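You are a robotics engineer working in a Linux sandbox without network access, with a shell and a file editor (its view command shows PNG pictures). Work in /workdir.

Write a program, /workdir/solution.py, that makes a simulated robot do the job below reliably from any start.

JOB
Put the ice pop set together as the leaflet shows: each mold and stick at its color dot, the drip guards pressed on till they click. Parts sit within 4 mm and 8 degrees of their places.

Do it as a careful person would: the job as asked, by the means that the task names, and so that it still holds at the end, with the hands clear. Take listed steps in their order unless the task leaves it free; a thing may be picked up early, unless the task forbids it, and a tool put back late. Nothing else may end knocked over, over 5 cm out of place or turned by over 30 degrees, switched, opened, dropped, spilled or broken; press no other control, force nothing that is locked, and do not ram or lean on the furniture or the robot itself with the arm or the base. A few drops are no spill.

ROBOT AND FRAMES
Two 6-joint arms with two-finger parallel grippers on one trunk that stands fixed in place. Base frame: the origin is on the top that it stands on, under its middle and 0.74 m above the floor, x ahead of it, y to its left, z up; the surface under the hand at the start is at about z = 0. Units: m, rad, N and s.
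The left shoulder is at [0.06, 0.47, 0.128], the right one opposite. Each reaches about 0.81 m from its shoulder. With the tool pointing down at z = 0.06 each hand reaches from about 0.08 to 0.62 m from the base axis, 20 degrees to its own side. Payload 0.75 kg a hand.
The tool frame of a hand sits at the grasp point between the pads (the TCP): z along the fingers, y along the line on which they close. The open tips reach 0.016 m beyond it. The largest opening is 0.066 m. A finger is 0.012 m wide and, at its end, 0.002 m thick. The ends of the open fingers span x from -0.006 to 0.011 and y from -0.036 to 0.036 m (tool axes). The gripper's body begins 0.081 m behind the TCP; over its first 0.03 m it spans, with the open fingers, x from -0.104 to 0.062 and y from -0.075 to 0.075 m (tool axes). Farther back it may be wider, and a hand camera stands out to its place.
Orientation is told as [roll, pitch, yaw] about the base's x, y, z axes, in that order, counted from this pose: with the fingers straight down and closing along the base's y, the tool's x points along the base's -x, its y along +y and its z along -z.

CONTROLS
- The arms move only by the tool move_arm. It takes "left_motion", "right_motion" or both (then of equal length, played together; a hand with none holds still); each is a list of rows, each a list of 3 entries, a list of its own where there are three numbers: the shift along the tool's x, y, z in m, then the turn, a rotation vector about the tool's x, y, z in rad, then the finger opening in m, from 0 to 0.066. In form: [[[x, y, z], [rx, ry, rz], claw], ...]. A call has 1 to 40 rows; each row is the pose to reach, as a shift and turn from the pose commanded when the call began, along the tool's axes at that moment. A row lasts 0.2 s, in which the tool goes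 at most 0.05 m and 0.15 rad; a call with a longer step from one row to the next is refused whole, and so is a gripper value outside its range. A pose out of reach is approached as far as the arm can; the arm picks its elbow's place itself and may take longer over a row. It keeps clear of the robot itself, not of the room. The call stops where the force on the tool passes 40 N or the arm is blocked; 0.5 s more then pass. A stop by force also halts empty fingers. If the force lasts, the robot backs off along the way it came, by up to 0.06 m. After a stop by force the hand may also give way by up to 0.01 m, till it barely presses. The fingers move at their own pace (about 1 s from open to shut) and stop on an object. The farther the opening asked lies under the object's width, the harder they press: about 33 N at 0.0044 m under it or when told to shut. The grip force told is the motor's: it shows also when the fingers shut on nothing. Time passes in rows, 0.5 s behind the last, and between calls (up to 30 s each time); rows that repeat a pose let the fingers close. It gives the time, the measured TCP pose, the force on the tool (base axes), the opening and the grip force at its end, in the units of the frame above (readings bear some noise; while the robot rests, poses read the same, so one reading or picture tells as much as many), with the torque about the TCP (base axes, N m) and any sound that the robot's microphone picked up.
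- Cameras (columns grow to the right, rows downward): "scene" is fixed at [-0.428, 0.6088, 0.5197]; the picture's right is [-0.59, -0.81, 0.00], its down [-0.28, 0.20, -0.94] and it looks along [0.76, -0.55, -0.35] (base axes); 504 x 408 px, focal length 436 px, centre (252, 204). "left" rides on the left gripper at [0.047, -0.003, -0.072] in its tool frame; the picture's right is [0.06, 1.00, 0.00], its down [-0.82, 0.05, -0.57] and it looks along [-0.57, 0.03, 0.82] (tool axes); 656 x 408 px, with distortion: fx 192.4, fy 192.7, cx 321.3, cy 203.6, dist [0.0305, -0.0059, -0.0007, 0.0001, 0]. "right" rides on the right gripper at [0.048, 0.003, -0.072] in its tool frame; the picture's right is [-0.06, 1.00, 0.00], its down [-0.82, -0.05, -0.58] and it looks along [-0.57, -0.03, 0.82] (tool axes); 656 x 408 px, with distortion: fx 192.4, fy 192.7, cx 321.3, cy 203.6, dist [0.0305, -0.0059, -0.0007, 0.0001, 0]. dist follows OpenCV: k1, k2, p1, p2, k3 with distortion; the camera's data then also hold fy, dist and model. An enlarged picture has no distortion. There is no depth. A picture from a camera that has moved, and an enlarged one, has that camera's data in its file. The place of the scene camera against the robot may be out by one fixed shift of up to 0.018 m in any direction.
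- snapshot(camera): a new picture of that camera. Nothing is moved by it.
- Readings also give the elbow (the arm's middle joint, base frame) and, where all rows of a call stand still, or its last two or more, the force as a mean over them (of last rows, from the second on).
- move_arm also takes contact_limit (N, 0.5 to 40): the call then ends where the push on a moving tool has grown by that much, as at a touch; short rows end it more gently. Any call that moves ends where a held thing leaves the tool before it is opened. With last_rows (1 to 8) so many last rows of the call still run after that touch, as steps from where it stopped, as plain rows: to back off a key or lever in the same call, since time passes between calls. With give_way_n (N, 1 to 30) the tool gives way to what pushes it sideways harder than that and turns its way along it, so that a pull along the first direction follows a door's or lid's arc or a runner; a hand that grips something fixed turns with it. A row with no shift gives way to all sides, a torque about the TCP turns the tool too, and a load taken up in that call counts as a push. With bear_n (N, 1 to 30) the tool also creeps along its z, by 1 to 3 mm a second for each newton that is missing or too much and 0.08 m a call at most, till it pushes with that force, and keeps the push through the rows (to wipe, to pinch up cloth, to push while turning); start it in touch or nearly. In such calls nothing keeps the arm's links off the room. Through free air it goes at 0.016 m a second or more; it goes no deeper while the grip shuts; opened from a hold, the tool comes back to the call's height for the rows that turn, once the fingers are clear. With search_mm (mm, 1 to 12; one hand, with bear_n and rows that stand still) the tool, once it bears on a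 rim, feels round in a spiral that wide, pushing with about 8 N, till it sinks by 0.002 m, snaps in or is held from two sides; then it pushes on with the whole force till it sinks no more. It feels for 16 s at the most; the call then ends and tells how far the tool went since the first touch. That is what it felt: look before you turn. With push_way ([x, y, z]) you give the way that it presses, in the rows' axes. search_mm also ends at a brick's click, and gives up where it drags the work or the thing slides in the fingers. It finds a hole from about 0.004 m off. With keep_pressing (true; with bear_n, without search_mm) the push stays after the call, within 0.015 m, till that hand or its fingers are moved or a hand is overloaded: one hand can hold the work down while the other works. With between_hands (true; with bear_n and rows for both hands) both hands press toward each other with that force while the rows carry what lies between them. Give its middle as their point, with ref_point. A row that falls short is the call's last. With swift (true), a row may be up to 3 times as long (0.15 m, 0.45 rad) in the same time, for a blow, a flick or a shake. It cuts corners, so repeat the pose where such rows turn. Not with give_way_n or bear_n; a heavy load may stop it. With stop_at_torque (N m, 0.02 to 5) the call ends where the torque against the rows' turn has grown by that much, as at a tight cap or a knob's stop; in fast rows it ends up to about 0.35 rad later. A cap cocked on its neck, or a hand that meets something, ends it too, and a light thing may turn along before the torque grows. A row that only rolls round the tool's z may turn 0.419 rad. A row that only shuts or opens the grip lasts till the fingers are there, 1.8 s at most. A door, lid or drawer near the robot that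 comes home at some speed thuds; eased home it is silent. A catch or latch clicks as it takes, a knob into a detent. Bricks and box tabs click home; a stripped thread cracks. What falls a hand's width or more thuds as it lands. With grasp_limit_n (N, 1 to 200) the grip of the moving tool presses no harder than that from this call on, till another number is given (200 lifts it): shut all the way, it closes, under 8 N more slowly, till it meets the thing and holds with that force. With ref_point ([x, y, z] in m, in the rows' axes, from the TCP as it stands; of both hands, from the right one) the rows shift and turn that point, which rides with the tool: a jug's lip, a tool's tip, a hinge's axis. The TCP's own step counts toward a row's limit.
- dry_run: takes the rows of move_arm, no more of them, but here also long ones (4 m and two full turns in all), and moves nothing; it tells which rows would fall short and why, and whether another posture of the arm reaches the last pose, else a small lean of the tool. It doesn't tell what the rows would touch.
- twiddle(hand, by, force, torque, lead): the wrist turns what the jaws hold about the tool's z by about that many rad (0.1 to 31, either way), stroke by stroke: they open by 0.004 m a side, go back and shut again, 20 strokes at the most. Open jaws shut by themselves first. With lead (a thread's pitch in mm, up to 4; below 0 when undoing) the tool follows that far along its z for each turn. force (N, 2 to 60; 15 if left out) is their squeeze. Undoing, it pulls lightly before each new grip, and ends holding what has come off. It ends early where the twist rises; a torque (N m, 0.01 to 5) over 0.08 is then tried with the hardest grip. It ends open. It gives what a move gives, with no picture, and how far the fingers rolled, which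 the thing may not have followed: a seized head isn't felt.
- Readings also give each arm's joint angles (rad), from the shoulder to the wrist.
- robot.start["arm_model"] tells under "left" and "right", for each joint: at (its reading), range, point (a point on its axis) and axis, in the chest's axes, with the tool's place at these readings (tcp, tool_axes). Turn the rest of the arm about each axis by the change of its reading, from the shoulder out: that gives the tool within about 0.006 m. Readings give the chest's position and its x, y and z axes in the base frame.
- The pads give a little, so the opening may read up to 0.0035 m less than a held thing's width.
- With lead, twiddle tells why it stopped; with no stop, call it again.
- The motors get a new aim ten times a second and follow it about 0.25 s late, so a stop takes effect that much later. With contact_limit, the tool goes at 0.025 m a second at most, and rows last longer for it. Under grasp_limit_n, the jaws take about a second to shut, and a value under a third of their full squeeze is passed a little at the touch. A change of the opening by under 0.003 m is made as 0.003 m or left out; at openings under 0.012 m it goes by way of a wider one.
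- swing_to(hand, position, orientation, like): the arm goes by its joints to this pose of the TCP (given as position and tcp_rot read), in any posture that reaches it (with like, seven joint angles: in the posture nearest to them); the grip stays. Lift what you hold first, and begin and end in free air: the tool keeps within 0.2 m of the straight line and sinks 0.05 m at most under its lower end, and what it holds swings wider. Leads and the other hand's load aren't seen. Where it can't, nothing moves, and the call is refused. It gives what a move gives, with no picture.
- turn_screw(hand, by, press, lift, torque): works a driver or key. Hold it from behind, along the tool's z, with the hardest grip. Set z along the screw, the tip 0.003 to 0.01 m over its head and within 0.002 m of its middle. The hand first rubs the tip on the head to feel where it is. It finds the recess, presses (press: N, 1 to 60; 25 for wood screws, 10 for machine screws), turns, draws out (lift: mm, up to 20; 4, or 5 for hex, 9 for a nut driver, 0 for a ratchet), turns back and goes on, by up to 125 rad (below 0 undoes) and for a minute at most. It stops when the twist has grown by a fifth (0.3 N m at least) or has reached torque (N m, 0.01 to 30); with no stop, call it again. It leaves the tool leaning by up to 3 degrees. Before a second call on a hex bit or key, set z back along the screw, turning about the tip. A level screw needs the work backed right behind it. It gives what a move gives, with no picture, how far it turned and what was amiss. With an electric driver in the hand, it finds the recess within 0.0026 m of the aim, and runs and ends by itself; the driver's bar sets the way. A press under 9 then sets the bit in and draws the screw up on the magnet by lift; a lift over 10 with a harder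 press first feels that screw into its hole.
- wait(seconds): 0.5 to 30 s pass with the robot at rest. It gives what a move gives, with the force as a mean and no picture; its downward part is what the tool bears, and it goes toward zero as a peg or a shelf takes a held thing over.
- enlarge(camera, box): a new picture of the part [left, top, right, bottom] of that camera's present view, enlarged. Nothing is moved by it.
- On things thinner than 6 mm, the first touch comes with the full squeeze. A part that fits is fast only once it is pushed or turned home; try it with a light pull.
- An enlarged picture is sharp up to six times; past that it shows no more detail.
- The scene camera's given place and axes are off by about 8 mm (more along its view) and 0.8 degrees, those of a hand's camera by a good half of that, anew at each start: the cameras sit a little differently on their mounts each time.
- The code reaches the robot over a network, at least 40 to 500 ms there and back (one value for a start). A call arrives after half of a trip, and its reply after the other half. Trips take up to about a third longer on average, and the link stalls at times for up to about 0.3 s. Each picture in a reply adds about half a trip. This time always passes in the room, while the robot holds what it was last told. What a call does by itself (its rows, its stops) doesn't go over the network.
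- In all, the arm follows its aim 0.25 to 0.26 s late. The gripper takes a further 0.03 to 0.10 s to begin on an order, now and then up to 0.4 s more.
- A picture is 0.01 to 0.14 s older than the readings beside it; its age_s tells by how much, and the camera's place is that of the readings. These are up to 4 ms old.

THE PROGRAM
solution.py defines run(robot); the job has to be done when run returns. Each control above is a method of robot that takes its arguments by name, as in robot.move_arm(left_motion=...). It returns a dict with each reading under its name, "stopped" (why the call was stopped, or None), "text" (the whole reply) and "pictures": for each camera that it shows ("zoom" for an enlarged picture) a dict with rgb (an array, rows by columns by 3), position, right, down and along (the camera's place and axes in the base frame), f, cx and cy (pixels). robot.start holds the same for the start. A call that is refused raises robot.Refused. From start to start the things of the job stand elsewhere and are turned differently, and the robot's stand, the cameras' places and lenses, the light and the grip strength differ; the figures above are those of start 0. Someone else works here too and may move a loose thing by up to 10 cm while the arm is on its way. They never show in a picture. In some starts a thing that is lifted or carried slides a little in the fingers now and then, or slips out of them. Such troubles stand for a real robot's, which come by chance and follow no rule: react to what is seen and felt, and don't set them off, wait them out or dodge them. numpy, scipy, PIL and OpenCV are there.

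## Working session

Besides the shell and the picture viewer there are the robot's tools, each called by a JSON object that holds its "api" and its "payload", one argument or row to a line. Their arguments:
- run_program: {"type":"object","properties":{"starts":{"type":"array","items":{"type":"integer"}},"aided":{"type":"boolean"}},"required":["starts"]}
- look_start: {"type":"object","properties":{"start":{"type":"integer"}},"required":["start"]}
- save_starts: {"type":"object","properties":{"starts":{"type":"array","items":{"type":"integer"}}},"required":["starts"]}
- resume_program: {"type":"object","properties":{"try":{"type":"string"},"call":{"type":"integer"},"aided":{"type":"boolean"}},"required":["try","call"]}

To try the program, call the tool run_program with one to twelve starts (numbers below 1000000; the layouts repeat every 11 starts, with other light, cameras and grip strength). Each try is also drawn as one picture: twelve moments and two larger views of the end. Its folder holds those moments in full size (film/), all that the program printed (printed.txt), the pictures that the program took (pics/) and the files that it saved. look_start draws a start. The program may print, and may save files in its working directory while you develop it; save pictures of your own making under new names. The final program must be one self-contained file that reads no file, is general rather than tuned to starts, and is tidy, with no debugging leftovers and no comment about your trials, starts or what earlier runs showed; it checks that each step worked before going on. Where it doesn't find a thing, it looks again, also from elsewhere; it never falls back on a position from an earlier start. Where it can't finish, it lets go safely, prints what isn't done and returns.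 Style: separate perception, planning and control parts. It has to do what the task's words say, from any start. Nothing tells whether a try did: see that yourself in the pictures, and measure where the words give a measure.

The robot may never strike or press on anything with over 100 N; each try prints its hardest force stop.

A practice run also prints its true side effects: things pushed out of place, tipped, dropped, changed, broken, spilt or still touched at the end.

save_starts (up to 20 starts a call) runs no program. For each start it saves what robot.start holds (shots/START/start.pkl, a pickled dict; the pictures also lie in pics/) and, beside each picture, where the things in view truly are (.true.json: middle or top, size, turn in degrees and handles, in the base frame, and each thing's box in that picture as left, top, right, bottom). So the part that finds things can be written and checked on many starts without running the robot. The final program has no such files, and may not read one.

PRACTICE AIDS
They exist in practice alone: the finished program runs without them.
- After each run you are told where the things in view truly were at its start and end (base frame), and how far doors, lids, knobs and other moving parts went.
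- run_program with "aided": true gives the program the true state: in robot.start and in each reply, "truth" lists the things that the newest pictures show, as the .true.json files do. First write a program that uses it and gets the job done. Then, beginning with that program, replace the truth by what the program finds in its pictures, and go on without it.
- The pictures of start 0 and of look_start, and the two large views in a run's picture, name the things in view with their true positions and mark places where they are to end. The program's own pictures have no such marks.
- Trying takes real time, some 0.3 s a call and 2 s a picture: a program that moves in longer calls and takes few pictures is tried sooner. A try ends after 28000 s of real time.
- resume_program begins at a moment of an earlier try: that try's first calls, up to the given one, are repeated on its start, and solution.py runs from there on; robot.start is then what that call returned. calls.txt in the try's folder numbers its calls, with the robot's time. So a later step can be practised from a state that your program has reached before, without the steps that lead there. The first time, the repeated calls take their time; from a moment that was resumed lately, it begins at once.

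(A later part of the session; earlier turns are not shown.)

View /workdir/pics/a.png

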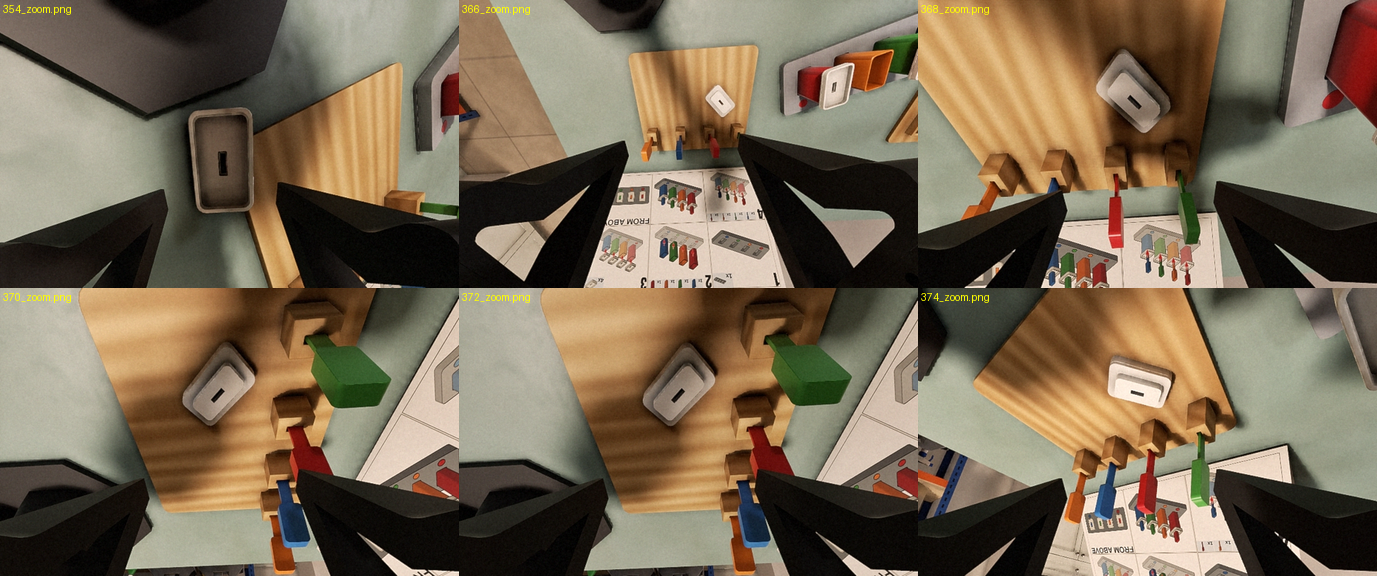

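```bash
cd /workdir; cat src/d_perception.py
```

```text
# ---------------------------------------------------------------------------------------------------------------------
# Perception
# ---------------------------------------------------------------------------------------------------------------------

NEAR_BOX, WIDE_BOX = (130, 0, 526, 246), (60, 0, 596, 333)
UNSEEN, DARK, OTHER, TABLE, WOOD, WHITE, RED, ORANGE, GREEN, BLUE = range(10)
UNDECIDED = 0.58
VIEW_PLAY = 0.5 * MM
TINTS = {RED: (1.3, -0.05), ORANGE: (0.55, -0.85), GREEN: (-0.55, -0.7), BLUE: (-0.55, 0.45)}
COLOUR_NAMES = {RED: "red", ORANGE: "orange", GREEN: "green", BLUE: "blue"}


def tints(rgb, blur=1.0):
    """For each pixel the logarithms of red over green and of blue over green, and of the brightest of the three."""
    logs = np.log(cv2.GaussianBlur(rgb, (0, 0), blur).astype(np.float32) + 8)
    return logs[..., ::2] - logs[..., 1:2], logs.max(-1)


class Palette:
    """The tint of the table in one camera, as its views show it, and that of white things, which follows from it."""
    USUAL_TABLE = (-0.085, -0.075)
    BETWEEN_ARMS = np.stack(combinations(np.arange(-0.05, 0.45, 0.005), np.arange(-0.5, 0.5, 0.005), [0.0]), -1)

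    def __init__(self, views=()):
        samples = [[self.USUAL_TABLE] * 20]
        for view in views:
            row, column, shown = view.locate(self.BETWEEN_ARMS)
            samples.append(tints(view.rgb)[0][row[shown], column[shown]])
        red, blue = np.vstack(samples).T
        greenish, steps = (red + blue < -0.06) & (np.abs(red - blue) < 0.25), np.arange(-0.5, 0.5, 0.01)
        counts = cv2.GaussianBlur(np.histogram2d(red[greenish], blue[greenish], bins=steps)[0], (0, 0), 2.5)
        self.table = steps[list(np.unravel_index(counts.argmax(), counts.shape))] + 0.005
        self.white = (self.table[0] - self.table[1] + 0.03) * np.array([0.5, -0.5])

    def labels(self, rgb):
        tint, light = tints(rgb)
        red, blue = np.moveaxis(tint - np.float32(self.white), -1, 0)
        smooth = cv2.blur(tint, (3, 3))
        # Lamps and shadows shift a tint between warm and cool, but hardly between green and magenta.
        metric = np.array([[1 / 0.2, 1 / 0.07], [-1 / 0.2, 1 / 0.07]], np.float32)
        from_table, from_white = [length((smooth - np.float32(centre)) @ metric) for centre in (self.table, self.white)]
        greenish = (from_table < from_white) & (from_table < 2.6)
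        beige = (smooth - np.float32(self.table)) @ np.float32([1, -1]) > 0.18
        reddest_wood = 0.57 - 0.31 * np.exp(np.minimum(light - 5.55, 0) / 0.45)
        rules = {DARK: light < np.log(np.where(red > 0.3, 50, 36)), RED: (red > 0.35) & (blue > 0.1 - 0.68 * red),
                 GREEN: (red < -0.2) & (blue < -0.3), BLUE: (red < 0.05) & (blue > np.maximum(0.18, red + 0.43)),
                 ORANGE: (red > reddest_wood) & (blue < -0.4 * red), WOOD: (red > 0.06) & (blue < -0.22) & (red - blue > 0.34),
                 TABLE: greenish & ~beige, WHITE: ~greenish & (from_white < 2.4)}
        return np.select(list(rules.values()), list(rules), OTHER).astype(np.uint8)

    def purity(self, rgb, colour):
        """How much of a colour these pixels have: about 1 on a part of that colour, about 0 on grey."""
        logs, usual = np.log(rgb + np.float32(8)), np.array(TINTS[colour])
        return (logs[..., ::2] - logs[..., 1:2] - self.white) @ usual / (usual @ usual)


def camera_pose(picture):
    axes = Rotation.from_matrix(np.column_stack([picture["right"], picture["down"], picture["along"]]))
    return make_pose(axes.as_matrix(), picture["position"])


class View:
    """An enlarged, hence undistorted, picture of a hand's camera."""

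    def __init__(self, picture, calibration, joints, opening):
        self.rgb, self.calibration, self.joints, self.opening = picture["rgb"], calibration, joints, opening
        self.focal, self.centre = picture["f"], np.array([picture["cx"], picture["cy"]]) - 0.5
        self.row_stress = 0.0  # how much more the edges along the picture's rows count
        self.update()

    def update(self, finger_margin=1.5 * MM):
        """Takes the camera's place, and where the fingers hide the scene, from the present calibration."""
        self.camera = self.calibration.camera(self.joints)
        self.labels = self.calibration.palette.labels(self.rgb)
        self.mask([finger_corners(self.opening, sign) for sign in (-1, 1)], finger_margin)

    def mask(self, fingers, margin):
        self.free = np.ones(self.rgb.shape[:2], np.uint8)
        for corners in [box_surface(HAND_BOXES[0], 1.0), *fingers]:
            seen = place_points(invert(self.calibration.eye), corners)
            seen = (seen[:, None] + margin * np.array([(1, 1, 0), (1, -1, 0), (-1, 1, 0), (-1, -1, 0)])).reshape(-1, 3)
            cv2.fillConvexPoly(self.free, cv2.convexHull(self.pixels(seen).round().astype(np.int32)), 0)
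        self.free[:3], self.free[-3:], self.free[:, :3], self.free[:, -3:] = 0, 0, 0, 0

    def between_fingers(self):
        """The same view for a held part, of which the fingers hide nothing, and whose slides show across the rows."""
        view = copy(self)
        view.row_stress = 1.0
        view.mask([], 0.0)
        return view

    def pixels(self, seen):
        """Where points in the camera's frame fall in the picture."""
        return self.focal * seen[..., :2] / np.maximum(seen[..., 2:], 0.004) + self.centre

    def locate(self, points):
        """Row and column of points of the base frame, and whether the picture shows that place."""
        back = invert(self.camera)
        x, y, z = (back[:3, :3] @ points.reshape(-1, 3).T + back[:3, 3:]).astype(np.float32).reshape(3, *points.shape[:-1])
        scale = np.float32(self.focal) / np.maximum(z, 0.004)
        row = np.clip(y * scale + np.float32(self.centre[Y] + 0.5), 0, self.free.shape[0] - 1).astype(np.int32)
        column = np.clip(x * scale + np.float32(self.centre[X] + 0.5), 0, self.free.shape[1] - 1).astype(np.int32)
        return row, column, (self.free[row, column] > 0) & (z > 0.02)

    def profiles(self, pixels, normals, offsets):
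        """The picture's colours across edges, smoothed along them."""
        along = normals[:, None, ::-1] * (1, -1)
        across = pixels[:, None] + offsets[..., None] * normals[:, None]
        return sum(cv2.remap(self.rgb, (across + step * along).astype(np.float32), None, cv2.INTER_LINEAR,
                             borderMode=cv2.BORDER_REPLICATE).astype(np.float32) for step in (-1.5, -0.5, 0.5, 1.5)) / 4


@dataclass
class Fit:
    pose: np.ndarray
    quality: float = 0.0  # the share of the expected edges that were found; middling where few are expected
    support: float = 0.0  # their number
    information: np.ndarray = None  # how firmly they fix the pose
    filled: float = 0.0  # how well the part's colour fills it
    agreement: float = 0.0  # that, less how far the colour runs on round it
    covered: float = 0.0  # how much of the patch of that colour it covers

    @property
    def score(self):
        return self.quality + 0.5 * (self.agreement + self.covered)


@dataclass
class Edges:
    """Expected edges: how they move (pixels) with the pose and with the view, and the strength at offsets across each."""
    motion: np.ndarray
    offsets: np.ndarray
    strength: np.ndarray
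    fitting: np.ndarray  # how well the colour inside suits the part
    weights: np.ndarray
    scale: np.ndarray


def hidden(eye, points, parts):
    """Which of the points lie behind one of the parts."""
    behind = np.zeros(len(points), bool)
    for part in parts:
        back = invert(part.pose)
        behind |= part.shape.hides(place_points(back, eye[None])[0], place_points(back, points))
    return behind


def in_holder(shape, pose):
    return shape is STICK and pose[Z, Z] > 0.9 and pose[Z, 3] < 0.075


def measure_edges(view, shape, colour, pose, frame, reach, hiders):
    to_camera = invert(view.camera) @ pose
    indices, outline = shape.edges_seen(invert(to_camera)[:3, 3])
    points = place_points(pose, shape.points[indices])
    shown = view.locate(points)[2] & ((points[:, Z] > 2 * STICK_HOLDER_HALF[Z] + 0.004) | (not in_holder(shape, pose)))
    shown[shown] = ~hidden(view.camera[:3, 3], points[shown], hiders)
    if shown.sum() < 4:
        return None
    indices, outline, points = indices[shown], outline[shown], points[shown]
    seen = place_points(to_camera, shape.points[indices])
    pixels, scale = view.pixels(seen), view.focal / seen[:, Z]
    along = (view.pixels(seen + 1e-4 * shape.directions[indices] @ to_camera[:3, :3].T) - pixels) / 1e-4
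    normals = unit(along)[:, ::-1] * (1, -1)
    outward = view.pixels(seen + 1e-4 * (shape.first + shape.second)[indices] @ to_camera[:3, :3].T) - pixels
    normals[(normals * outward).sum(1) < 0] *= -1
    offsets = np.linspace(-1, 1, 41) * np.maximum(reach * scale, 4.0)[:, None]
    half_step = np.maximum(0.8, 0.5 * (offsets[:, 1:2] - offsets[:, :1]))
    outer, inner = view.profiles(pixels, normals, offsets + half_step), view.profiles(pixels, normals, offsets - half_step)
    change, fitting = np.log((outer + 20) / (inner + 20)), np.ones_like(offsets)
    if colour in TINTS:
        inside, outside = [view.calibration.palette.purity(side[outline], colour) for side in (inner, outer)]
        fitting[outline] = np.clip(0.5 + 8 * (inside - outside), 0.15, 1)
    light = change.mean(-1)
    strength = np.hypot(light, 1.5 * length(change - light[..., None]))
    push = np.column_stack([normals, -(normals * seen[:, :2]).sum(1) / seen[:, Z]]) * scale[:, None]
    push = push @ (invert(view.camera) @ frame)[:3, :3]
    motion = np.hstack([push, np.cross(place_points(invert(frame), points), push), normals * scale[:, None]])
    weights = shape.lengths[indices] * length(along) / scale / (2.5 * MM)
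    weights *= 1 + view.row_stress * normals[:, Y] ** 2
    return Edges(motion, offsets, strength, fitting, weights * np.where(outline | (shape.kinds[indices] == MARK), 1, 0.3), scale)


def edge_peaks(edges):
    """Places and merits (0 to 1) of the strength's peaks across each edge."""
    before, at, after = edges.strength[:, :-2], edges.strength[:, 1:-1], edges.strength[:, 2:]
    step = edges.offsets[:, 1:2] - edges.offsets[:, :1]
    places = edges.offsets[:, 1:-1] + step * np.clip(0.5 * (before - after) / np.minimum(before - 2 * at + after, -1e-6), -1, 1)
    merits = np.clip((at - 0.025) / 0.1, 0, 1) * (at / (at.max(1, keepdims=True) + 1e-6)) ** 0.3
    return places, merits * edges.fitting[:, 1:-1] * ((at > before) & (at >= after))


def search_twist(edges, spread, random):
    """Samples its way to the twist that lays the most edges on peaks; for starts too rough to refine."""
    merits = np.pad(edge_peaks(edges)[1], ((0, 0), (1, 1)))
    motion = edges.motion[:, :6] / (edges.offsets[:, 1:2] - edges.offsets[:, :1])
    mean, covariance, rows = np.zeros(6), np.diag(np.square(spread)), np.arange(len(motion))
    for width in (5, 3.5, 2.5, 1.8, 1.3, 1):
        nearness = np.exp(-0.5 * ((np.arange(41)[:, None] - np.arange(41)) / width) ** 2)
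        reward = np.pad((merits[:, :, None] * nearness).max(1), ((0, 0), (1, 1)), constant_values=0.1)
        samples = random.multivariate_normal(mean, covariance, 400, method="eigh")
        columns = np.clip(samples @ motion.T + 21.5, 0, 42).astype(int)
        scores = reward[rows, columns] @ edges.weights / edges.weights.sum() - 0.004 * np.square(samples / spread).sum(1)
        best = samples[np.argsort(-scores)[:30]]
        mean, covariance = best.mean(0), 1.3 * np.cov(best.T) + 0.1 * covariance
    return mean


def fit_edges(shape, colour, pose, views, spread, frame, reach, hiders):
    """Lays a shape on the edges in the views. It may shift and turn by about `spread` along the axes of `frame`.

    Several views need not agree exactly: each may also shift a little in its own plane.
    """
    frame = shift(*pose[:3, 3]) if frame is None else frame
    spread = np.r_[spread, np.full(2 * len(views), VIEW_PLAY if len(views) > 1 else 1e-6)]
    start, state, random = invert(frame) @ pose, np.zeros(len(spread)), np.random.default_rng(0)
    reaches = [reach * 0.5 ** step for step in range(6) if reach * 0.5 ** step > 2 * MM] + [2 * MM, 1 * MM]
    for stage, reach in enumerate(reaches):
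        moved, found = frame @ from_twist(state[:6]), []
        for index, (view, play) in enumerate(zip(views, state[6:].reshape(-1, 2))):
            edges = measure_edges(view, shape, colour, shift(*view.camera[:3, :2] @ play) @ moved @ start,
                                  make_pose(frame[:3, :3], moved[:3, 3]), reach, hiders)
            if edges is not None:
                edges.motion = np.hstack([edges.motion[:, :6], np.kron(np.eye(len(views))[index], edges.motion[:, 6:])])
                found.append(vars(edges).values())
        if not found:
            return Fit(pose, UNDECIDED)
        edges, before = Edges(*map(np.concatenate, zip(*found))), state
        if stage == 0 and reach > 3 * MM:
            state = np.r_[search_twist(edges, spread[:6], random), state[6:]]
        places, merits = edge_peaks(edges)
        finest = np.hypot(0.45, 0.15 * MM * edges.scale)
        for share in (0.2, 0.14, 0.1, 0.1, 0, 0, 0) if stage == len(reaches) - 1 else (0.2, 0.15, 0.1, 0.1):
            width = np.maximum(share * reach * edges.scale, finest)
            misses = places - (edges.motion @ (state - before))[:, None]
            likely = merits * np.exp(-0.5 * (misses / width[:, None]) ** 2)
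            trust = edges.weights / (likely.sum(1) + 0.1) / width ** 2
            information = 0.25 * (edges.motion.T * trust * likely.sum(1)) @ edges.motion
            pull = 0.25 * edges.motion.T @ (trust * (likely * misses).sum(1)) - state / spread ** 2
            state = state + np.linalg.solve(information + np.diag(spread ** -2.0), pull)
    hits = np.minimum(3 * merits, 1) * np.exp(-0.5 * (misses / (1.5 * finest[:, None])) ** 4)
    support = hits.max(1) @ edges.weights
    return Fit(frame @ from_twist(state[:6]) @ start, (support + 6 * UNDECIDED) / (edges.weights.sum() + 6), support,
               information[:6, :6])


def labels_at(view, labels, points):
    row, column, shown = view.locate(points)
    return labels[row, column] * shown


def covered_by(view, pose, pieces):
    """The pixels that convex pieces in this pose cover."""
    covered = np.zeros_like(view.labels)
    for corners in pieces:
        seen = place_points(invert(view.camera) @ pose, corners)
        if seen[:, Z].min() > 0.01:
            outline = cv2.convexHull(view.pixels(seen).round().astype(np.int32))
            cv2.fillConvexPoly(covered, outline, 1)
            cv2.polylines(covered, [outline], True, 1, 3)
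    return covered > 0


def unexplained(view, known, colour=None):
    """The view's labels without what the known parts cover; the given colour stays where they have another."""
    labels = view.labels.copy()
    for part in known:
        labels[covered_by(view, part.pose, part.shape.pieces) & ((labels != colour) | (part.colour == colour))] = UNSEEN
        if part.shape is STAND:
            labels[covered_by(view, part.pose, DOTS)] = UNSEEN
    return labels


class Finder:
    """Looks for a part of one shape and colour: first where the colour agrees in all views, then by its edges."""

    def __init__(self, shape, colour, views, known=()):
        self.shape, self.colour, self.views, self.known = shape, colour, views, known
        self.labels = [unexplained(view, known, colour) for view in views]
        self.around = rounded_outline(shape.half[X] + 0.012, shape.half[Y] + 0.012, 0.012, 0, 2)
        self.weights = np.array([0, 0.1, 0.7, 1, 1, 1] + [0.5] * 4, np.float32)
        self.weights[colour] = 1
        self.patches = []

    def share(self, points, doubt=0.3, hope=0.0):
        """The share of each row of points that has the colour, over all views and a fraction of one that is assumed."""
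        count = np.full(points.shape[:-2], points.shape[-2])
        hits, total = hope * count, (hope + doubt) * count
        for view, labels in zip(self.views, self.labels):
            found = labels_at(view, labels, points)
            hits, total = hits + (found == self.colour).sum(-1), total + self.weights[found].sum(-1)
        return hits / total

    def agreement(self, poses, count=None):
        """How well the colour fills the part in these poses and ends round it."""
        halo = 0.7 if self.colour == WHITE else 0.2
        return self.share(place_points(poses, self.shape.filling[:count])) - halo * self.share(place_points(poses, self.around))

    def sample_patches(self, spot):
        """Samples, in each view, the rays of the patch of the colour that lies most nearly on a spot."""
        steps = np.linspace(-1, 1, 81) * (length(self.shape.half) + 0.012)
        plane = np.stack(np.meshgrid(steps, steps, [0.0]), -1)[:, :, 0]
        off_centre, random, self.patches = length(plane) / steps[-1], np.random.default_rng(0), []
        for view, labels in zip(self.views, self.labels):
            eye = view.camera[:3, 3]
            points = spot + plane @ Rotation.align_vectors([spot - eye], [[0, 0, 1]])[0].as_matrix().T
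            coloured = (labels_at(view, labels, points) == self.colour) & (off_centre < 1)
            patches, count = ndimage.label(coloured)
            if count:
                sizes = np.bincount(patches.ravel(), np.exp(-4 * off_centre.ravel() ** 2))[1:]
                chosen = points[np.isin(patches, 1 + np.flatnonzero(sizes > 0.3 * sizes.max()))]
                self.patches.append((eye, random.permutation(chosen)[:300] - eye))

    def coverage(self, poses, count=None):
        """The share of the patches that the part covers in these poses."""
        back = invert(poses.reshape(-1, 4, 4))
        met = [self.shape.met_by(place_points(back, eye[None])[:, 0], rays[:count] @ np.swapaxes(back[:, :3, :3], 1, 2))
               for eye, rays in self.patches]
        return (np.hstack(met).mean(1) if met else np.ones(len(back))).reshape(poses.shape[:-2])

    def clashes(self, poses):
        """Whether the part, in these poses, takes up room that a known part has."""
        points = place_points(poses, self.shape.filling[:16])
        inside = np.zeros(points.shape[:-1], bool)
        for part in self.known:
            near = length(poses[..., :3, 3] - part.pose[:3, 3]) < length(part.shape.half)
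            if self.shape is not STICK or part.shape is STICK or not part.fixed:
                for block in part.blocks():
                    inside[near] |= block.distance(points[near].reshape(-1, 3)).reshape(-1, 16) < 0
        return inside.mean(-1) > 0.55

    def guesses(self, supports, count, yaw_step):
        """Poses at rest on these points that agree with the colour, the best first."""
        random, poses = np.random.default_rng(0), []
        for axis, angle in RESTS[self.shape]:
            rest = self.shape.resting(turn(axis, angle * DEG))
            middle = place_points(rest, self.shape.filling).mean(0)
            centres = supports + (0, 0, middle[Z])
            centres = random.permutation(centres[self.share(centres[:, None]) > 0.4])[:count * 8 // len(RESTS[self.shape])]
            yaws = np.arange(0, 360 if angle % 180 or self.shape is STAND else 180, yaw_step) * DEG
            poses.append((shift(*centres.T)[:, None] @ turn(Z, yaws) @ shift(*-middle) @ rest).reshape(-1, 4, 4))
        poses = np.concatenate(poses)
        scores = self.agreement(poses, 16)
        scores[scores > 0.35] *= ~self.clashes(poses[scores > 0.35])
        order = np.argsort(-scores)
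        return poses[order[scores[order] > 0.35]]

    def spots(self, supports):
        """The places where such a part may lie, the likeliest first."""
        centres, spots = self.guesses(supports, 200, 30)[:, :3, 3], []
        while len(centres):
            spots.append(centres[0])
            centres = centres[length(centres[:, :2] - centres[0, :2]) > 0.7 * length(self.shape.half[:2]) + 0.015]
        return spots

    def polish(self, pose):
        """Samples its way to the nearby pose that agrees best with the colour."""
        spread = np.array([0.005, 0.005, 0.003, 0.1, 0.1, 0.15]) * (1, 1, *[self.shape is not STAND] * 3, 1) + 1e-6
        random, mean, width, frame = np.random.default_rng(0), np.zeros(6), spread, shift(*pose[:3, 3])
        for _ in range(5):
            twists = random.normal(mean, width, (120, 6))
            poses = frame @ from_twist(twists) @ invert(frame) @ pose
            sunk = np.maximum(-place_points(poses, self.shape.filling)[..., Z].min(1), 0)
            scores = self.agreement(poses) + self.coverage(poses) - 0.003 * np.square(twists / spread).sum(1) - 10 * sunk
            best = twists[np.argsort(-scores)[:15]]
            mean, width = best.mean(0), 0.8 * best.std(0) + 0.3 * width
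        return frame @ from_twist(mean) @ invert(frame) @ pose

    def fit(self, pose, spread=(0.004, 0.004, 0.004, 0.1, 0.1, 0.1), frame=None, reach=5 * MM):
        """Lays the part on its edges near a pose."""
        fit = fit_edges(self.shape, self.colour, pose, self.views, spread, frame, reach, self.known)
        fit.filled, fit.agreement = self.share(place_points(fit.pose, self.shape.filling), 0.01, 0.03), self.agreement(fit.pose)
        fit.covered = float(self.coverage(fit.pose))
        return fit

    def best_fit(self, pose, spread, frame=None):
        """The better of a fit that stays near a pose and one that looks farther."""
        return max((self.fit(pose, spread, frame, reach) for reach in (2 * MM, 5 * MM)), key=lambda fit: fit.quality)

    def identify(self, supports, spot, hints=()):
        """The best fit, in whatever way of lying, near a spot; the hints are poses worth trying."""
        self.sample_patches(spot)
        near = length(supports[:, :2] - spot[:2]) < 0.02 + 0.2 * length(self.shape.half)
        poses, fits = self.guesses(supports[near], 150, 15)[:6000], [Fit(shift(*spot)), *map(self.fit, hints)]
        poses = poses[np.argsort(-self.agreement(poses, 16) - self.coverage(poses, 30))]
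        while len(poses) and len(fits) < (5 if self.shape is STAND else 20):
            fits.append(self.fit(self.polish(poses[0])))
            alike = np.einsum("ji,nji->ni", poses[0, :3, :3], poses[:, :3, :3])
            poses = poses[(alike[:, Z] < 0.93) | ((alike[:, X] if self.shape is STAND else np.abs(alike[:, X])) < 0.9)]
        random = np.random.default_rng(0)
        middle, heights = shift(*self.shape.pieces[0].mean(0)), np.unique(supports[near, Z].round(3))

        def merit(fit):
            afloat = np.abs(place_points(fit.pose, self.shape.corners)[:, Z].min() - heights).min(initial=1)
            flat = self.shape.settled(fit.pose) is not None
            return fit.score + 0.1 * np.log(fit.support + 1) + 0.06 * flat - np.clip(30 * afloat - 0.08, 0, 0.2)

        for attempt in range(24 if len(fits) > 1 and self.shape is not STAND else 0):
            fits.sort(key=merit, reverse=True)
            over = middle @ turn(Y, np.pi * (attempt % 4 == 0)) @ invert(middle)
            fits.append(self.fit(fits[attempt % 3].pose @ over @ from_twist(random.normal(0, [0.002] * 3 + [0.12] * 3))))
        return max(fits, key=merit)


def sight_stand(view, guess):
    """The stand in a view whose camera may be some centimetres and degrees from where it is thought to be."""
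    finder = Finder(STAND, WHITE, [view])
    fits = [finder.fit(guess @ turn(Z, flip), [0.008] * 3 + [0.04] * 3, view.camera, reach)
            for flip in (0, np.pi) for reach in (0.03, 0.015, 0.006)]
    best = max(fits, key=lambda fit: fit.quality).pose
    # The slots repeat, so that fit may be off by one or two of them.
    fits = [finder.fit(best @ shift(slots * SLOT_PITCH), [0.01] * 3 + [0.1] * 3, reach=(2 + abs(slots)) * MM) for slots in range(-2, 3)]
    return max(fits, key=lambda fit: fit.quality * fit.support)


def seek_stand(view, supports):
    """The stand anywhere on these points, in one view."""
    finder = Finder(STAND, WHITE, [view])
    fits = [sight_stand(view, finder.identify(supports, spot).pose) for spot in finder.spots(supports)[:2]]
    return max(fits, key=lambda fit: fit.quality, default=Fit(None))


def refit(part, view, known):
    """A part that should be within some millimetres of its pose."""
    finder, flat = Finder(part.shape, part.colour, [view], known), part.shape.settled(part.pose)
    if part.fixed:
        return finder.best_fit(part.pose, (0.003, 0.003, 0.0005, 0.004, 0.004, 0.03))
    if flat is None or part.shape is STICK:
        return finder.best_fit(part.pose, (0.003, 0.003, 0.002, 0.04, 0.04, 0.05))
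    return finder.best_fit(flat, (0.003, 0.003, 0.002, 1e-4, 1e-4, 0.05))


def follow_blade(view, stick, pads):
    """A held stick's pose, turned about its handle till it ends where its colour is seen to end; else None."""
    to_camera, flat = invert(view.camera), np.abs(pads[:3, Y] @ stick.pose[:3, :3]) < 0.7
    handle, blade = place_points(stick.pose, STICK.pieces[0] * flat), STICK.pieces[1] * flat
    rows = view.pixels(place_points(to_camera, handle))[:, Y]
    way = np.sign(view.pixels((to_camera @ stick.pose @ shift(z=-STICK.half[Z]))[:3, 3])[Y] - rows.mean())
    pivot = make_pose(pads[:3, :3], handle[np.argmax(way * rows)])
    poses = pivot @ turn(Y, np.arange(-45, 45, 0.15) * DEG) @ invert(pivot) @ stick.pose
    tips = blade[np.argmax(way * view.pixels(place_points(to_camera @ poses, blade))[..., Y] - 1e4 * (blade[:, Z] > 0), 1)]
    line = view.pixels(place_points(to_camera @ poses, np.linspace(tips * (1, 1, 0) + (0, 0, 0.013), tips, 80, axis=1)))
    clear = (way * line[..., Y] > max(way * rows) + 3) & ((line > 0) & (line < np.array(view.free.shape[::-1]) - 1)).all(-1)
    column, row = np.moveaxis(np.where(clear[..., None], line.round(), 0).astype(int), -1, 0)
    coloured = view.calibration.palette.purity(cv2.GaussianBlur(view.rgb, (0, 0), 0.5)[row, column], stick.colour) > 0.25
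    reaches = (np.where(coloured, 1, -2) * clear * length(np.gradient(line, axis=1))).sum(1)
    return poses[np.argmax(reaches)] if reaches.max() > 5 else None


def foot_shows(view, part, known):
    """Whether a view shows the lower end of a part."""
    eye, shape = view.camera[:3, 3], part.shape
    indices = shape.edges_seen(place_points(invert(part.pose), eye[None])[0])[0]
    foot = place_points(part.pose, shape.points[indices[shape.points[indices, Z] < 0.5 * MM - shape.half[Z]]])
    return bool((view.locate(foot)[2] & ~hidden(eye, foot, known)).any())


def lay_in_hand(finder, pose, pads, turned):
    """Lays a held part on its edges. Unless it has turned, its lean between the pads changes only if its foot shows."""
    view, part = finder.views[0], Part(finder.shape, finder.colour, pose)
    foot = foot_shows(view, part, finder.known)
    lean = 0.08 if turned or part.shape is GUARD else 0.01 if foot and part.shape is MOLD else 1e-4
    fit = finder.best_fit(pose, (0.0015, 0.001, 0.0015, 0.015, lean, 0.015), pads)
    if part.shape is not STICK or not foot:
        return fit
    for _ in range(2):
        pose = follow_blade(view, replace(part, pose=fit.pose), pads)
        if pose is None:
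            return Fit(fit.pose)
        tip = (pose @ shift(z=-STICK.half[Z]))[:3, 3]
        x, _, z = (tip - view.camera[:3, 3]) @ pads[:3, :3]
        along_ray = make_pose(pads[:3, :3], tip) @ turn(Y, np.arctan2(x, z))
        fit = finder.best_fit(pose, (0.0003, 0.0007, 0.001, 0.015, 0.02, 0.015), along_ray)
    return fit


def fit_in_hand(view, part, pads, known, lowered):
    """A held part. It can only have slid or turned between the pads, and is taken to have done no more than shows.

    Once it is lowered into its base, less of it shows, and a fair fit will do.
    """
    def merit(fit):
        return fit.quality + 0.15 * np.log(fit.support + 1) + 0.1 * fit.filled + 0.7 * fit.covered

    finder = Finder(part.shape, part.colour, [view.between_fingers()], known)
    if part.colour != WHITE:
        finder.sample_patches(pads[:3, 3])
    best, steps = lay_in_hand(finder, part.pose, pads, False), np.arange(-18, 19, 2) * MM
    for turned in (False,) if part.shape is STICK else (False, True):
        if best.quality > 0.62 if lowered else best.quality > 0.9 and best.covered > 0.99:
            break
        moves = np.column_stack(combinations(steps, steps, np.arange(-96, 97, 6) * DEG if turned else [0.0]))
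        poses = pads @ shift(moves[:, 0], 0, moves[:, 1]) @ turn(Y, moves[:, 2]) @ invert(pads) @ part.pose
        scores = finder.share(place_points(poses, part.shape.filling)) + finder.coverage(poses, 60)
        order, fits = np.argsort(5 * length(moves * (1, 1, 0.005)) - scores), []
        while len(order) and len(fits) < 10:
            fits.append(lay_in_hand(finder, poses[order[0]], pads, turned))
            order = order[length((moves[order] - moves[order[0]]) * (1, 1, 0.03)) > 0.0045]
        if max(map(merit, fits)) > merit(best) + 0.08 + 0.06 * turned:
            best = max(fits, key=merit)
    return best
```

```bash
cd /workdir/dev; cat trace_hooks.py x_trace.py record.py all.sh rl.py replay.py state.py
```

```text
def install(S,clock):
    import numpy as np, time
    G=S if isinstance(S,dict) else vars(S)
    def wrap(owner,name,text):
        old=owner[name] if isinstance(owner,dict) else getattr(owner,name)
        def new(*a,**k):
            t=time.time(); r=old(*a,**k); m=text(r,*a,**k)
            if m: print('%4.0f'%clock()+(' #%d'%(len(G['REC'].log)-1) if 'REC' in G else ''),m,'(%.1fs)'%(time.time()-t) if time.time()-t>1.5 and name not in('calibrate','map_table','lower','press') else '',flush=True)
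            return r
        if isinstance(owner,dict): owner[name]=new
        else: setattr(owner,name,new)
    mm=lambda v:' '.join('%.0f'%(1000*x) for x in v); mm1=lambda v:' '.join('%.1f'%(1000*x) for x in v)
    tilt=lambda p:np.degrees(np.arccos(np.clip(p[2,2],-1,1)))
    fq=lambda f:'q%.2f f%.2f a%.2f%s n%.0f'%(f.quality,f.filled,f.agreement,' c%.2f'%f.covered if f.covered else '',f.support)
    d=G['describe']
    wrap(G['Scout'],'map_table',lambda r,s:'mapped %d views'%len(s.views))
    wrap(G['Finder'],'identify',lambda r,s,sup,spot,*a:'identify %s at %s: %s tilt %.0f %s views %d'%(d(s.shape,s.colour),mm(spot),mm(r.pose[:3,3]),tilt(r.pose),fq(r),len(s.views)))
    wrap(G,'sight_stand',lambda r,*a,**k:'  stand '+fq(r))
    wrap(G,'calibrate',lambda r,c,s:len(s)%7==0 and '  misfits '+' '.join('%.1f'%x.misfit for x in s))
    wrap(G['Planner'],'next_transfer',lambda r,s,shape:r and 'plan %s slot %d %s w%.0f grasp-tilt %.0f cost %.1f %s'%(d(shape,r.part.colour),r.slot,r.side,r.width*1000,180-tilt(r.grasp),r.cost,'via '+mm(r.rest.pose[:3,3]) if r.rest else ''))
    def change(a,b): t=G['to_twist'](G['invert'](a)@b); return mm1(t[:3])+' deg '+' '.join('%.1f'%x for x in np.degrees(t[3:]))
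    wrap(G,'fit_in_hand',lambda r,v,p,*a:'  in hand %s d %s'%(fq(r),change(p.pose,r.pose)))
    wrap(G,'refit',lambda r,p,*a,**k:'  refit %s %s d %s'%(d(p.shape,p.colour),fq(r),change(p.pose,r.pose)))
    wrap(G['Arm'],'press',lambda r,s,m:'  press %s %s force %s'%(s.side,r,s.read('wrist_force')))
    wrap(G['Arm'],'grip',lambda r,s,o:None)
    def pack(p): return (p.shape.name,p.colour,p.pose.copy(),p.slot)
    def vpack(v): c=v.calibration; return dict(call=v.call,side=c.side,joints=v.joints,opening=v.opening,errors=c.errors.copy(),table=c.palette.table,white=c.palette.white)
    def note(kind,r,views,part,known,**k):
        if 'REC' in G: G['REC'].notes.append(dict(kind=kind,pose=r.pose,q=r.quality,views=[vpack(v) for v in views],part=part,known=[pack(p) for p in known],call=len(G['REC'].log)-1,**k))
    wrap(G['Arm'],'look',lambda r,*a,**k:setattr(r,'call',len(G['REC'].log)-1 if 'REC' in G else 0))
    wrap(G,'fit_in_hand',lambda r,v,p,pads,known,*a,**k:note('hand',r,[v],pack(p),known,pads=pads))
    wrap(G,'refit',lambda r,p,v,known,*a,**k:note('refit',r,[v],pack(p),known))
    wrap(G['Finder'],'identify',lambda r,s,sup,spot,*a:note('identify',r,s.views,(s.shape.name,s.colour,G['shift'](*spot),None),s.known,sup=sup[G['length'](sup[:,:2]-spot[:2])<.08]))
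def _clock():
    for n,k,r in REC.log[::-1]:
        if isinstance(r,dict) and 'clock' in r: return r['clock']
    return 0
import builtins as _bi
def print(*a,**k):
    t=' '.join(map(str,a))
    with open('trace.txt','a') as f: f.write(t+'\n')
    if t.startswith(('Not done','The ice','calls')): _bi.print(t[:300])
    elif t.startswith('Trouble'): _bi.print('#%d'%(len(REC.log)-1),t[9:90])
_run0=run
def run(robot):
    install(globals(),_clock)
    _run0(robot)
import pickle as _pickle, time as _time, traceback as _tb
class _Recorder:
    def __init__(s,robot):
        s._r=robot; s.start=robot.start; s.Refused=robot.Refused; s.log=[('start',{},s._strip(robot.start))]; s.t0=_time.time(); s.spent=0; s.truth=robot.start.get('truth'); s.notes=[]
    def _strip(s,r):
        r=dict(r); r['pictures']={c:{k:v for k,v in p.items() if k!='rgb'} for c,p in r.get('pictures',{}).items()}; return r
    def __getattr__(s,name):
        def call(**k):
            t=_time.time()
            try: r=getattr(s._r,name)(**k)
            except s.Refused as e:
                s.log.append((name,k,str(e))); raise
            finally: s.spent+=_time.time()-t
            s.log.append((name,k,s._strip(r)))
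            if r.get('truth'): s.truth=r['truth']
            return r
        return call
_run=run
def run(robot):
    global REC
    REC=rec=_Recorder(robot)
    try: _run(rec)
    finally:
        _pickle.dump(rec.log,open('log.pkl','wb'))
        if rec.notes: _pickle.dump(rec.notes,open('notes.pkl','wb'))
        print('calls',len(rec.log),'real %.0f s'%(_time.time()-rec.t0),'in calls %.0f s'%rec.spent)
#!/bin/bash
# all.sh tag "options" starts...
export OMP_NUM_THREADS=1 OPENBLAS_NUM_THREADS=1; tag=$1; opt=$2; shift; shift; mkdir -p out
printf '%s\n' "$@" | xargs -P 2 -I{} sh -c "timeout 900 python sim.py {} $opt > out/$tag{}.txt 2>&1"
for n in "$@"; do echo "== $n"; grep -E "Trouble|RESULT|Not done|Error|SLIPS|MOVED" out/$tag$n.txt | sed 's/np.float64//g' | cut -c1-200 | uniq -c | tail -8; done
import pickle, numpy as np, cv2, os, glob, sol as S
np.set_printoptions(precision=3,suppress=True,linewidth=170)
def load(run):
    L=pickle.load(open(f'/workdir/runs/{run}/log.pkl','rb'))
    files=sorted((f for f in glob.glob(f'/workdir/runs/{run}/pics/*.png') if not os.path.basename(f).startswith('000_')),key=lambda f:int(os.path.basename(f).split('_')[0])); it=iter(files)
    for i,(n,k,r) in enumerate(L):
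        if isinstance(r,dict):
            for c,p in r.get('pictures',{}).items(): p['file']=f'/workdir/runs/{run}/pics/000_{c}.png' if i==0 else next(it)
    return L
def picture(run,L,i,cam=None):
    ps=L[i][2]['pictures']; cam=cam or list(ps)[0]; p=dict(ps[cam])
    p['rgb']=np.ascontiguousarray(cv2.imread(p['file'])[...,::-1]); return p
def pinhole(p):
    if 'dist' not in p: return p
    K=np.array([[p['f'],0,p['cx']-.5],[0,p['fy'],p['cy']-.5],[0,0,1]]); f=p['f']*1.25
    K2=np.array([[f,0,327.5],[0,f,f*1.02-.5],[0,0,1]])
    m=cv2.initUndistortRectifyMap(K,np.array(p['dist']),None,K2,(656,408),cv2.CV_32FC1)
    q={k:v for k,v in p.items() if k not in('dist','fy')}; q.update(rgb=cv2.remap(p['rgb'],*m,cv2.INTER_CUBIC,borderMode=cv2.BORDER_REPLICATE),f=f,cx=328,cy=f*1.02); return q
from scipy.spatial.transform import Rotation
def readpose(r,h): return S.make_pose(Rotation.from_euler('xyz',r[h+'_tcp_rot']).as_matrix(),r[h+'_position'])@S.POINTING_DOWN
def joints_of(r,h):
    a=S.Arm.__new__(S.Arm); a.side=h; a.link=type('L',(),dict(readings=r)); return a.joints()
def dataset(run,byread=True):
    L=load(run); st=L[0][2]; cal={h:S.Calibration(h,S.invert(readpose(st,h))@S.camera_pose(st['pictures'][h]),S.Palette()) for h in S.SIDES}; V=[]; last=st; truth={}
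    for i,(n,k,r) in enumerate(L):
        if not isinstance(r,dict): continue
        if 'left_position' in r: last=r
        for t in r.get('truth') or []: truth[t['name'],tuple(t['centre'])]=t
        if n in('snapshot','enlarge') and k['camera']!='scene':
            h=k['camera']; p=pinhole(picture(run,L,i)); v=S.View(p,cal[h],joints_of(last,h) if byread else S.solve_joints(h,S.camera_pose(p)@S.invert(cal[h].mount)),last[h+'_opening']); v.zoom=n=='enlarge'; v.index=i; v.side=h; V.append(v)
    return cal,V,list(truth.values())
def draw(v,items,scale=1,crop=None,mask=True):
    im=v.rgb.copy()
    if mask:
        c,_=cv2.findContours(v.free,cv2.RETR_LIST,cv2.CHAIN_APPROX_NONE); cv2.drawContours(im,c,-1,(0,255,255),1)
    im=cv2.resize(im,None,fx=scale,fy=scale,interpolation=cv2.INTER_CUBIC); allu=[]
    for sh,T in items:
        tc=S.invert(v.camera)@T; i,o=sh.edges_seen(S.invert(tc)[:3,3]); u=(v.pixels(S.place_points(tc,sh.points[i]))+.5)*scale-.5; allu.append(u)
        for a in u:
            if np.abs(a).max()<1e4: cv2.circle(im,tuple(np.round(a*16).astype(int)),14,(255,0,255),-1,cv2.LINE_AA,4)
    if crop:
        u=np.vstack(allu); c=((u.min(0)+u.max(0))/2).astype(int); w,h=crop; x=int(np.clip(c[0]-w//2,0,max(0,im.shape[1]-w))); y=int(np.clip(c[1]-h//2,0,max(0,im.shape[0]-h))); im=im[y:y+h,x:x+w]
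    return np.ascontiguousarray(im)
def text(im,t): cv2.putText(im,t,(4,14),0,.45,(0,0,0),3); cv2.putText(im,t,(4,14),0,.45,(255,255,0),1); return im
def calibrated_dataset(run):
    cal,V,truth=dataset(run,False); e=pickle.load(open(f'/workdir/runs/{run}/notes.pkl','rb'))[-1]
    for h in cal: cal[h].adopt(e[h])
    for v in V: v.update()
    return cal,V,truth
LC=np.array([(0,0,0),(40,40,40),(255,0,255),(90,160,130),(170,130,60),(255,255,255),(255,0,0),(255,140,0),(0,255,0),(0,80,255)],np.uint8)
def survey_dataset(run):
    cal,V,truth=dataset(run,False); e,T=pickle.load(open(f'/workdir/dev/cal_{run}.pkl','rb'))
    for h in cal: cal[h].adopt(e[h])
    for v in V: v.update()
    st=[t for t in truth if t['name']=='ice pop stand'][0]
    return cal,V,truth,T,T@S.invert(S.shift(*st['centre'])@S.turn(2,st['yaw']*S.DEG))
def mapimage(scene,scale=3):
    g=scene.ground; im=np.zeros(g.bare.shape+(3,),np.uint8); im[g.inward>0]=(120,120,120); im[g.bare>0]=(90,170,130); im[g.tall<0]=(255,80,80); im[(g.tall<0)&(g.inward<0)]=(90,0,0)
    im[S.cells_under(g.boards,0)]=(190,150,80); im[S.cells_under([b for b in S.FIXED_BLOCKS if b.pose[2,3]<.1],0)]=0
    for p in scene.parts: im[S.cells_under(p.blocks(),0)]=LC[p.colour]
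    return cv2.resize(np.ascontiguousarray(im[::-1,::-1][20:230,30:330]),None,fx=scale,fy=scale,interpolation=cv2.INTER_NEAREST)
def both(v,*a):
    import copy
    w=copy.copy(v); w.rgb=LC[v.labels]; return [draw(v,*a),draw(w,*a)]
class Run:
    """a traced real run: notes with their views and parts, rebuilt with the present code"""
    def __init__(s,run):
        s.run=run=os.path.basename(sorted(glob.glob(f'/workdir/runs/{run}*'))[0]); s.L=load(run); s.notes=pickle.load(open(f'/workdir/runs/{run}/notes.pkl','rb')); st=s.L[0][2]
        s.mount={h:S.invert(readpose(st,h))@S.camera_pose(st['pictures'][h]) for h in S.SIDES}
    def view(s,d):
        pal=S.Palette(); pal.table,pal.white=d['table'],d['white']
        v=S.View(picture(s.run,s.L,d['call']),S.Calibration(d['side'],s.mount[d['side']],pal,d['errors']),d['joints'],d['opening']); v.call=d['call']; return v
    def part(s,p): return S.Part({x.name:x for x in (S.STAND,S.MOLD,S.GUARD,S.STICK)}[p[0]],*p[1:])
    def open(s,n): return [s.view(d) for d in n['views']],s.part(n['part']),[s.part(p) for p in n['known']]
    def at(s,call,kind=None,name=None): return [n for n in s.notes if n['call']==call and kind in(None,n['kind']) and name in(None,n['part'][0])]
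    def truth(s,call,name): return [t for t in s.L[call][2].get('truth') or [] if name in t['name']]
"""replays a real run with the code it ran (or with the present one while the calls agree); stores each fit with its view.
usage: replay.py RUN [last call]  -> runs/RUN/fits.pkl (list of dict(call,kind,shape,colour,prior,pose,q,side,joints,opening,errors,known))"""
import sys, pickle, numpy as np, types, rl
class End(BaseException): pass
class Refused(Exception): pass
class Replay:
    Refused=Refused
    def __init__(s,run,last=10**9): s.run=run; s.L=rl.load(run); s.i=0; s.last=last; s.start=s.full(0)
    def full(s,i):
        r=dict(s.L[i][2]); r['pictures']={c:rl.picture(s.run,s.L,i,c) for c in r.get('pictures',{})}; return r
    def __getattr__(s,name):
        def call(**k):
            s.i+=1
            if s.i>=len(s.L) or s.i>s.last: raise End()
            n,kk,r=s.L[s.i]
            if n!=name or list(k)!=list(kk): print('DIVERGES at',s.i,n,name); raise End()
            if isinstance(r,str): raise Refused(r)
            return s.full(s.i)
        return call
def module(run):
    text=open(f'/workdir/runs/{run}/solution.py').read().split('\ndef install(')[0]; M=types.ModuleType('ran'); sys.modules['ran']=M; exec(compile(text,'ran','exec'),vars(M)); return M
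if __name__=='__main__':
    import trace_hooks, io, contextlib
    run=sys.argv[1]; M=module(run); R=Replay(run)
    class Rec:
        notes=[]
        @property
        def log(s): return range(R.i+1)
    M.REC=Rec(); trace_hooks.install(M,lambda:0)
    try:
        with contextlib.redirect_stdout(io.StringIO()) as out: M.run(R)
    except End: pass
    print(R.i,len(R.L),out.getvalue()[-300:]); pickle.dump(Rec.notes,open(f'/workdir/runs/{run}/notes.pkl','wb'))
"""state.py RUN call...: replays a real run with the code it ran and stores the job's state right after those calls were digested; load(run,call) rebuilds it with the present code"""
import sys,pickle,numpy as np,io,contextlib,types,cv2
import replay,rl
def pack(job,M):
    sc=job.scene; P=lambda p:(p.shape.name,p.colour,p.pose,p.slot); g=dict(vars(sc.ground)); g['boards']=[(b.pose,b.half,b.radius) for b in g['boards']]; t=job.arms.carried
    V=lambda v:dict(side=v.calibration.side,joints=v.joints,opening=v.opening,rgb=cv2.imencode('.png',v.rgb)[1],f=v.focal,c=v.centre)
    return dict(parts=list(map(P,sc.parts)),first=list(map(P,sc.first_seen)),ground=g,dots=sc.dots,homes=job.planner.homes,readings={k:v for k,v in job.arms.by_side['left'].link.readings.items() if k!='pictures'},
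        cal={a.side:(a.calibration.mount,a.calibration.errors,a.calibration.palette.table,a.calibration.palette.white) for a in job.arms},
        carried=t and (P(t.part),t.slot,t.side,t.width,t.grasp),views=list(map(V,job.scout.views)),map_views=list(map(V,job.scout.map_views)),samples={k:V(v) for k,v in job.scout.samples.items()})
def load(run,call):
    import sol as S
    d=pickle.load(open(f'out/state_{run}_{call}.pkl','rb')); L=rl.load(run); rob=types.SimpleNamespace(start=L[0][2]); job=S.Job(rob); sc=job.scene
    P=lambda p:S.Part({x.name:x for x in (S.STAND,S.MOLD,S.GUARD,S.STICK)}[p[0]],*p[1:])
    sc.parts,sc.first_seen,sc.dots=list(map(P,d['parts'])),list(map(P,d['first'])),d['dots']; sc.ground=S.Ground.__new__(S.Ground); vars(sc.ground).update(d['ground']); sc.ground.boards=[S.Block(*b) for b in d['ground']['boards']]
    job.planner.homes.update(d['homes']); job.arms.by_side['left'].link.readings=d['readings']
    for a in job.arms: m,e,t,w=d['cal'][a.side]; a.calibration.adopt(e); a.calibration.palette.table,a.calibration.palette.white=t,w
    if d['carried']: p,*r=d['carried']; job.arms.carried=S.Transfer(P(p),*r,None,0)
    V=lambda v:S.View(dict(rgb=cv2.imdecode(v['rgb'],1),f=v['f'],cx=v['c'][0]+.5,cy=v['c'][1]+.5),job.arms.by_side[v['side']].calibration,v['joints'],v['opening'])
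    job.scout.views,job.scout.map_views,job.scout.samples=list(map(V,d['views'])),list(map(V,d['map_views'])),{k:V(v) for k,v in d['samples'].items()}
    return job
if __name__=='__main__':
    run=sys.argv[1]; calls=sorted(map(int,sys.argv[2:])); M=replay.module(run); box=[]
    class R(replay.Replay):
        def __getattr__(s,name):
            f=replay.Replay.__getattr__(s,name)
            def call(**k):
                if s.i in calls: pickle.dump(pack(box[0],M),open(f'out/state_{run}_{s.i}.pkl','wb')); print('saved',s.i,file=sys.stderr)
                return f(**k)
            return call
    rob=R(run,calls[-1]); box.append(M.Job(rob))
    try:
        with contextlib.redirect_stdout(io.StringIO()): box[0].assemble(); box[0].withdraw(); rob.i=len(rob.L)
    except replay.End: pass
```

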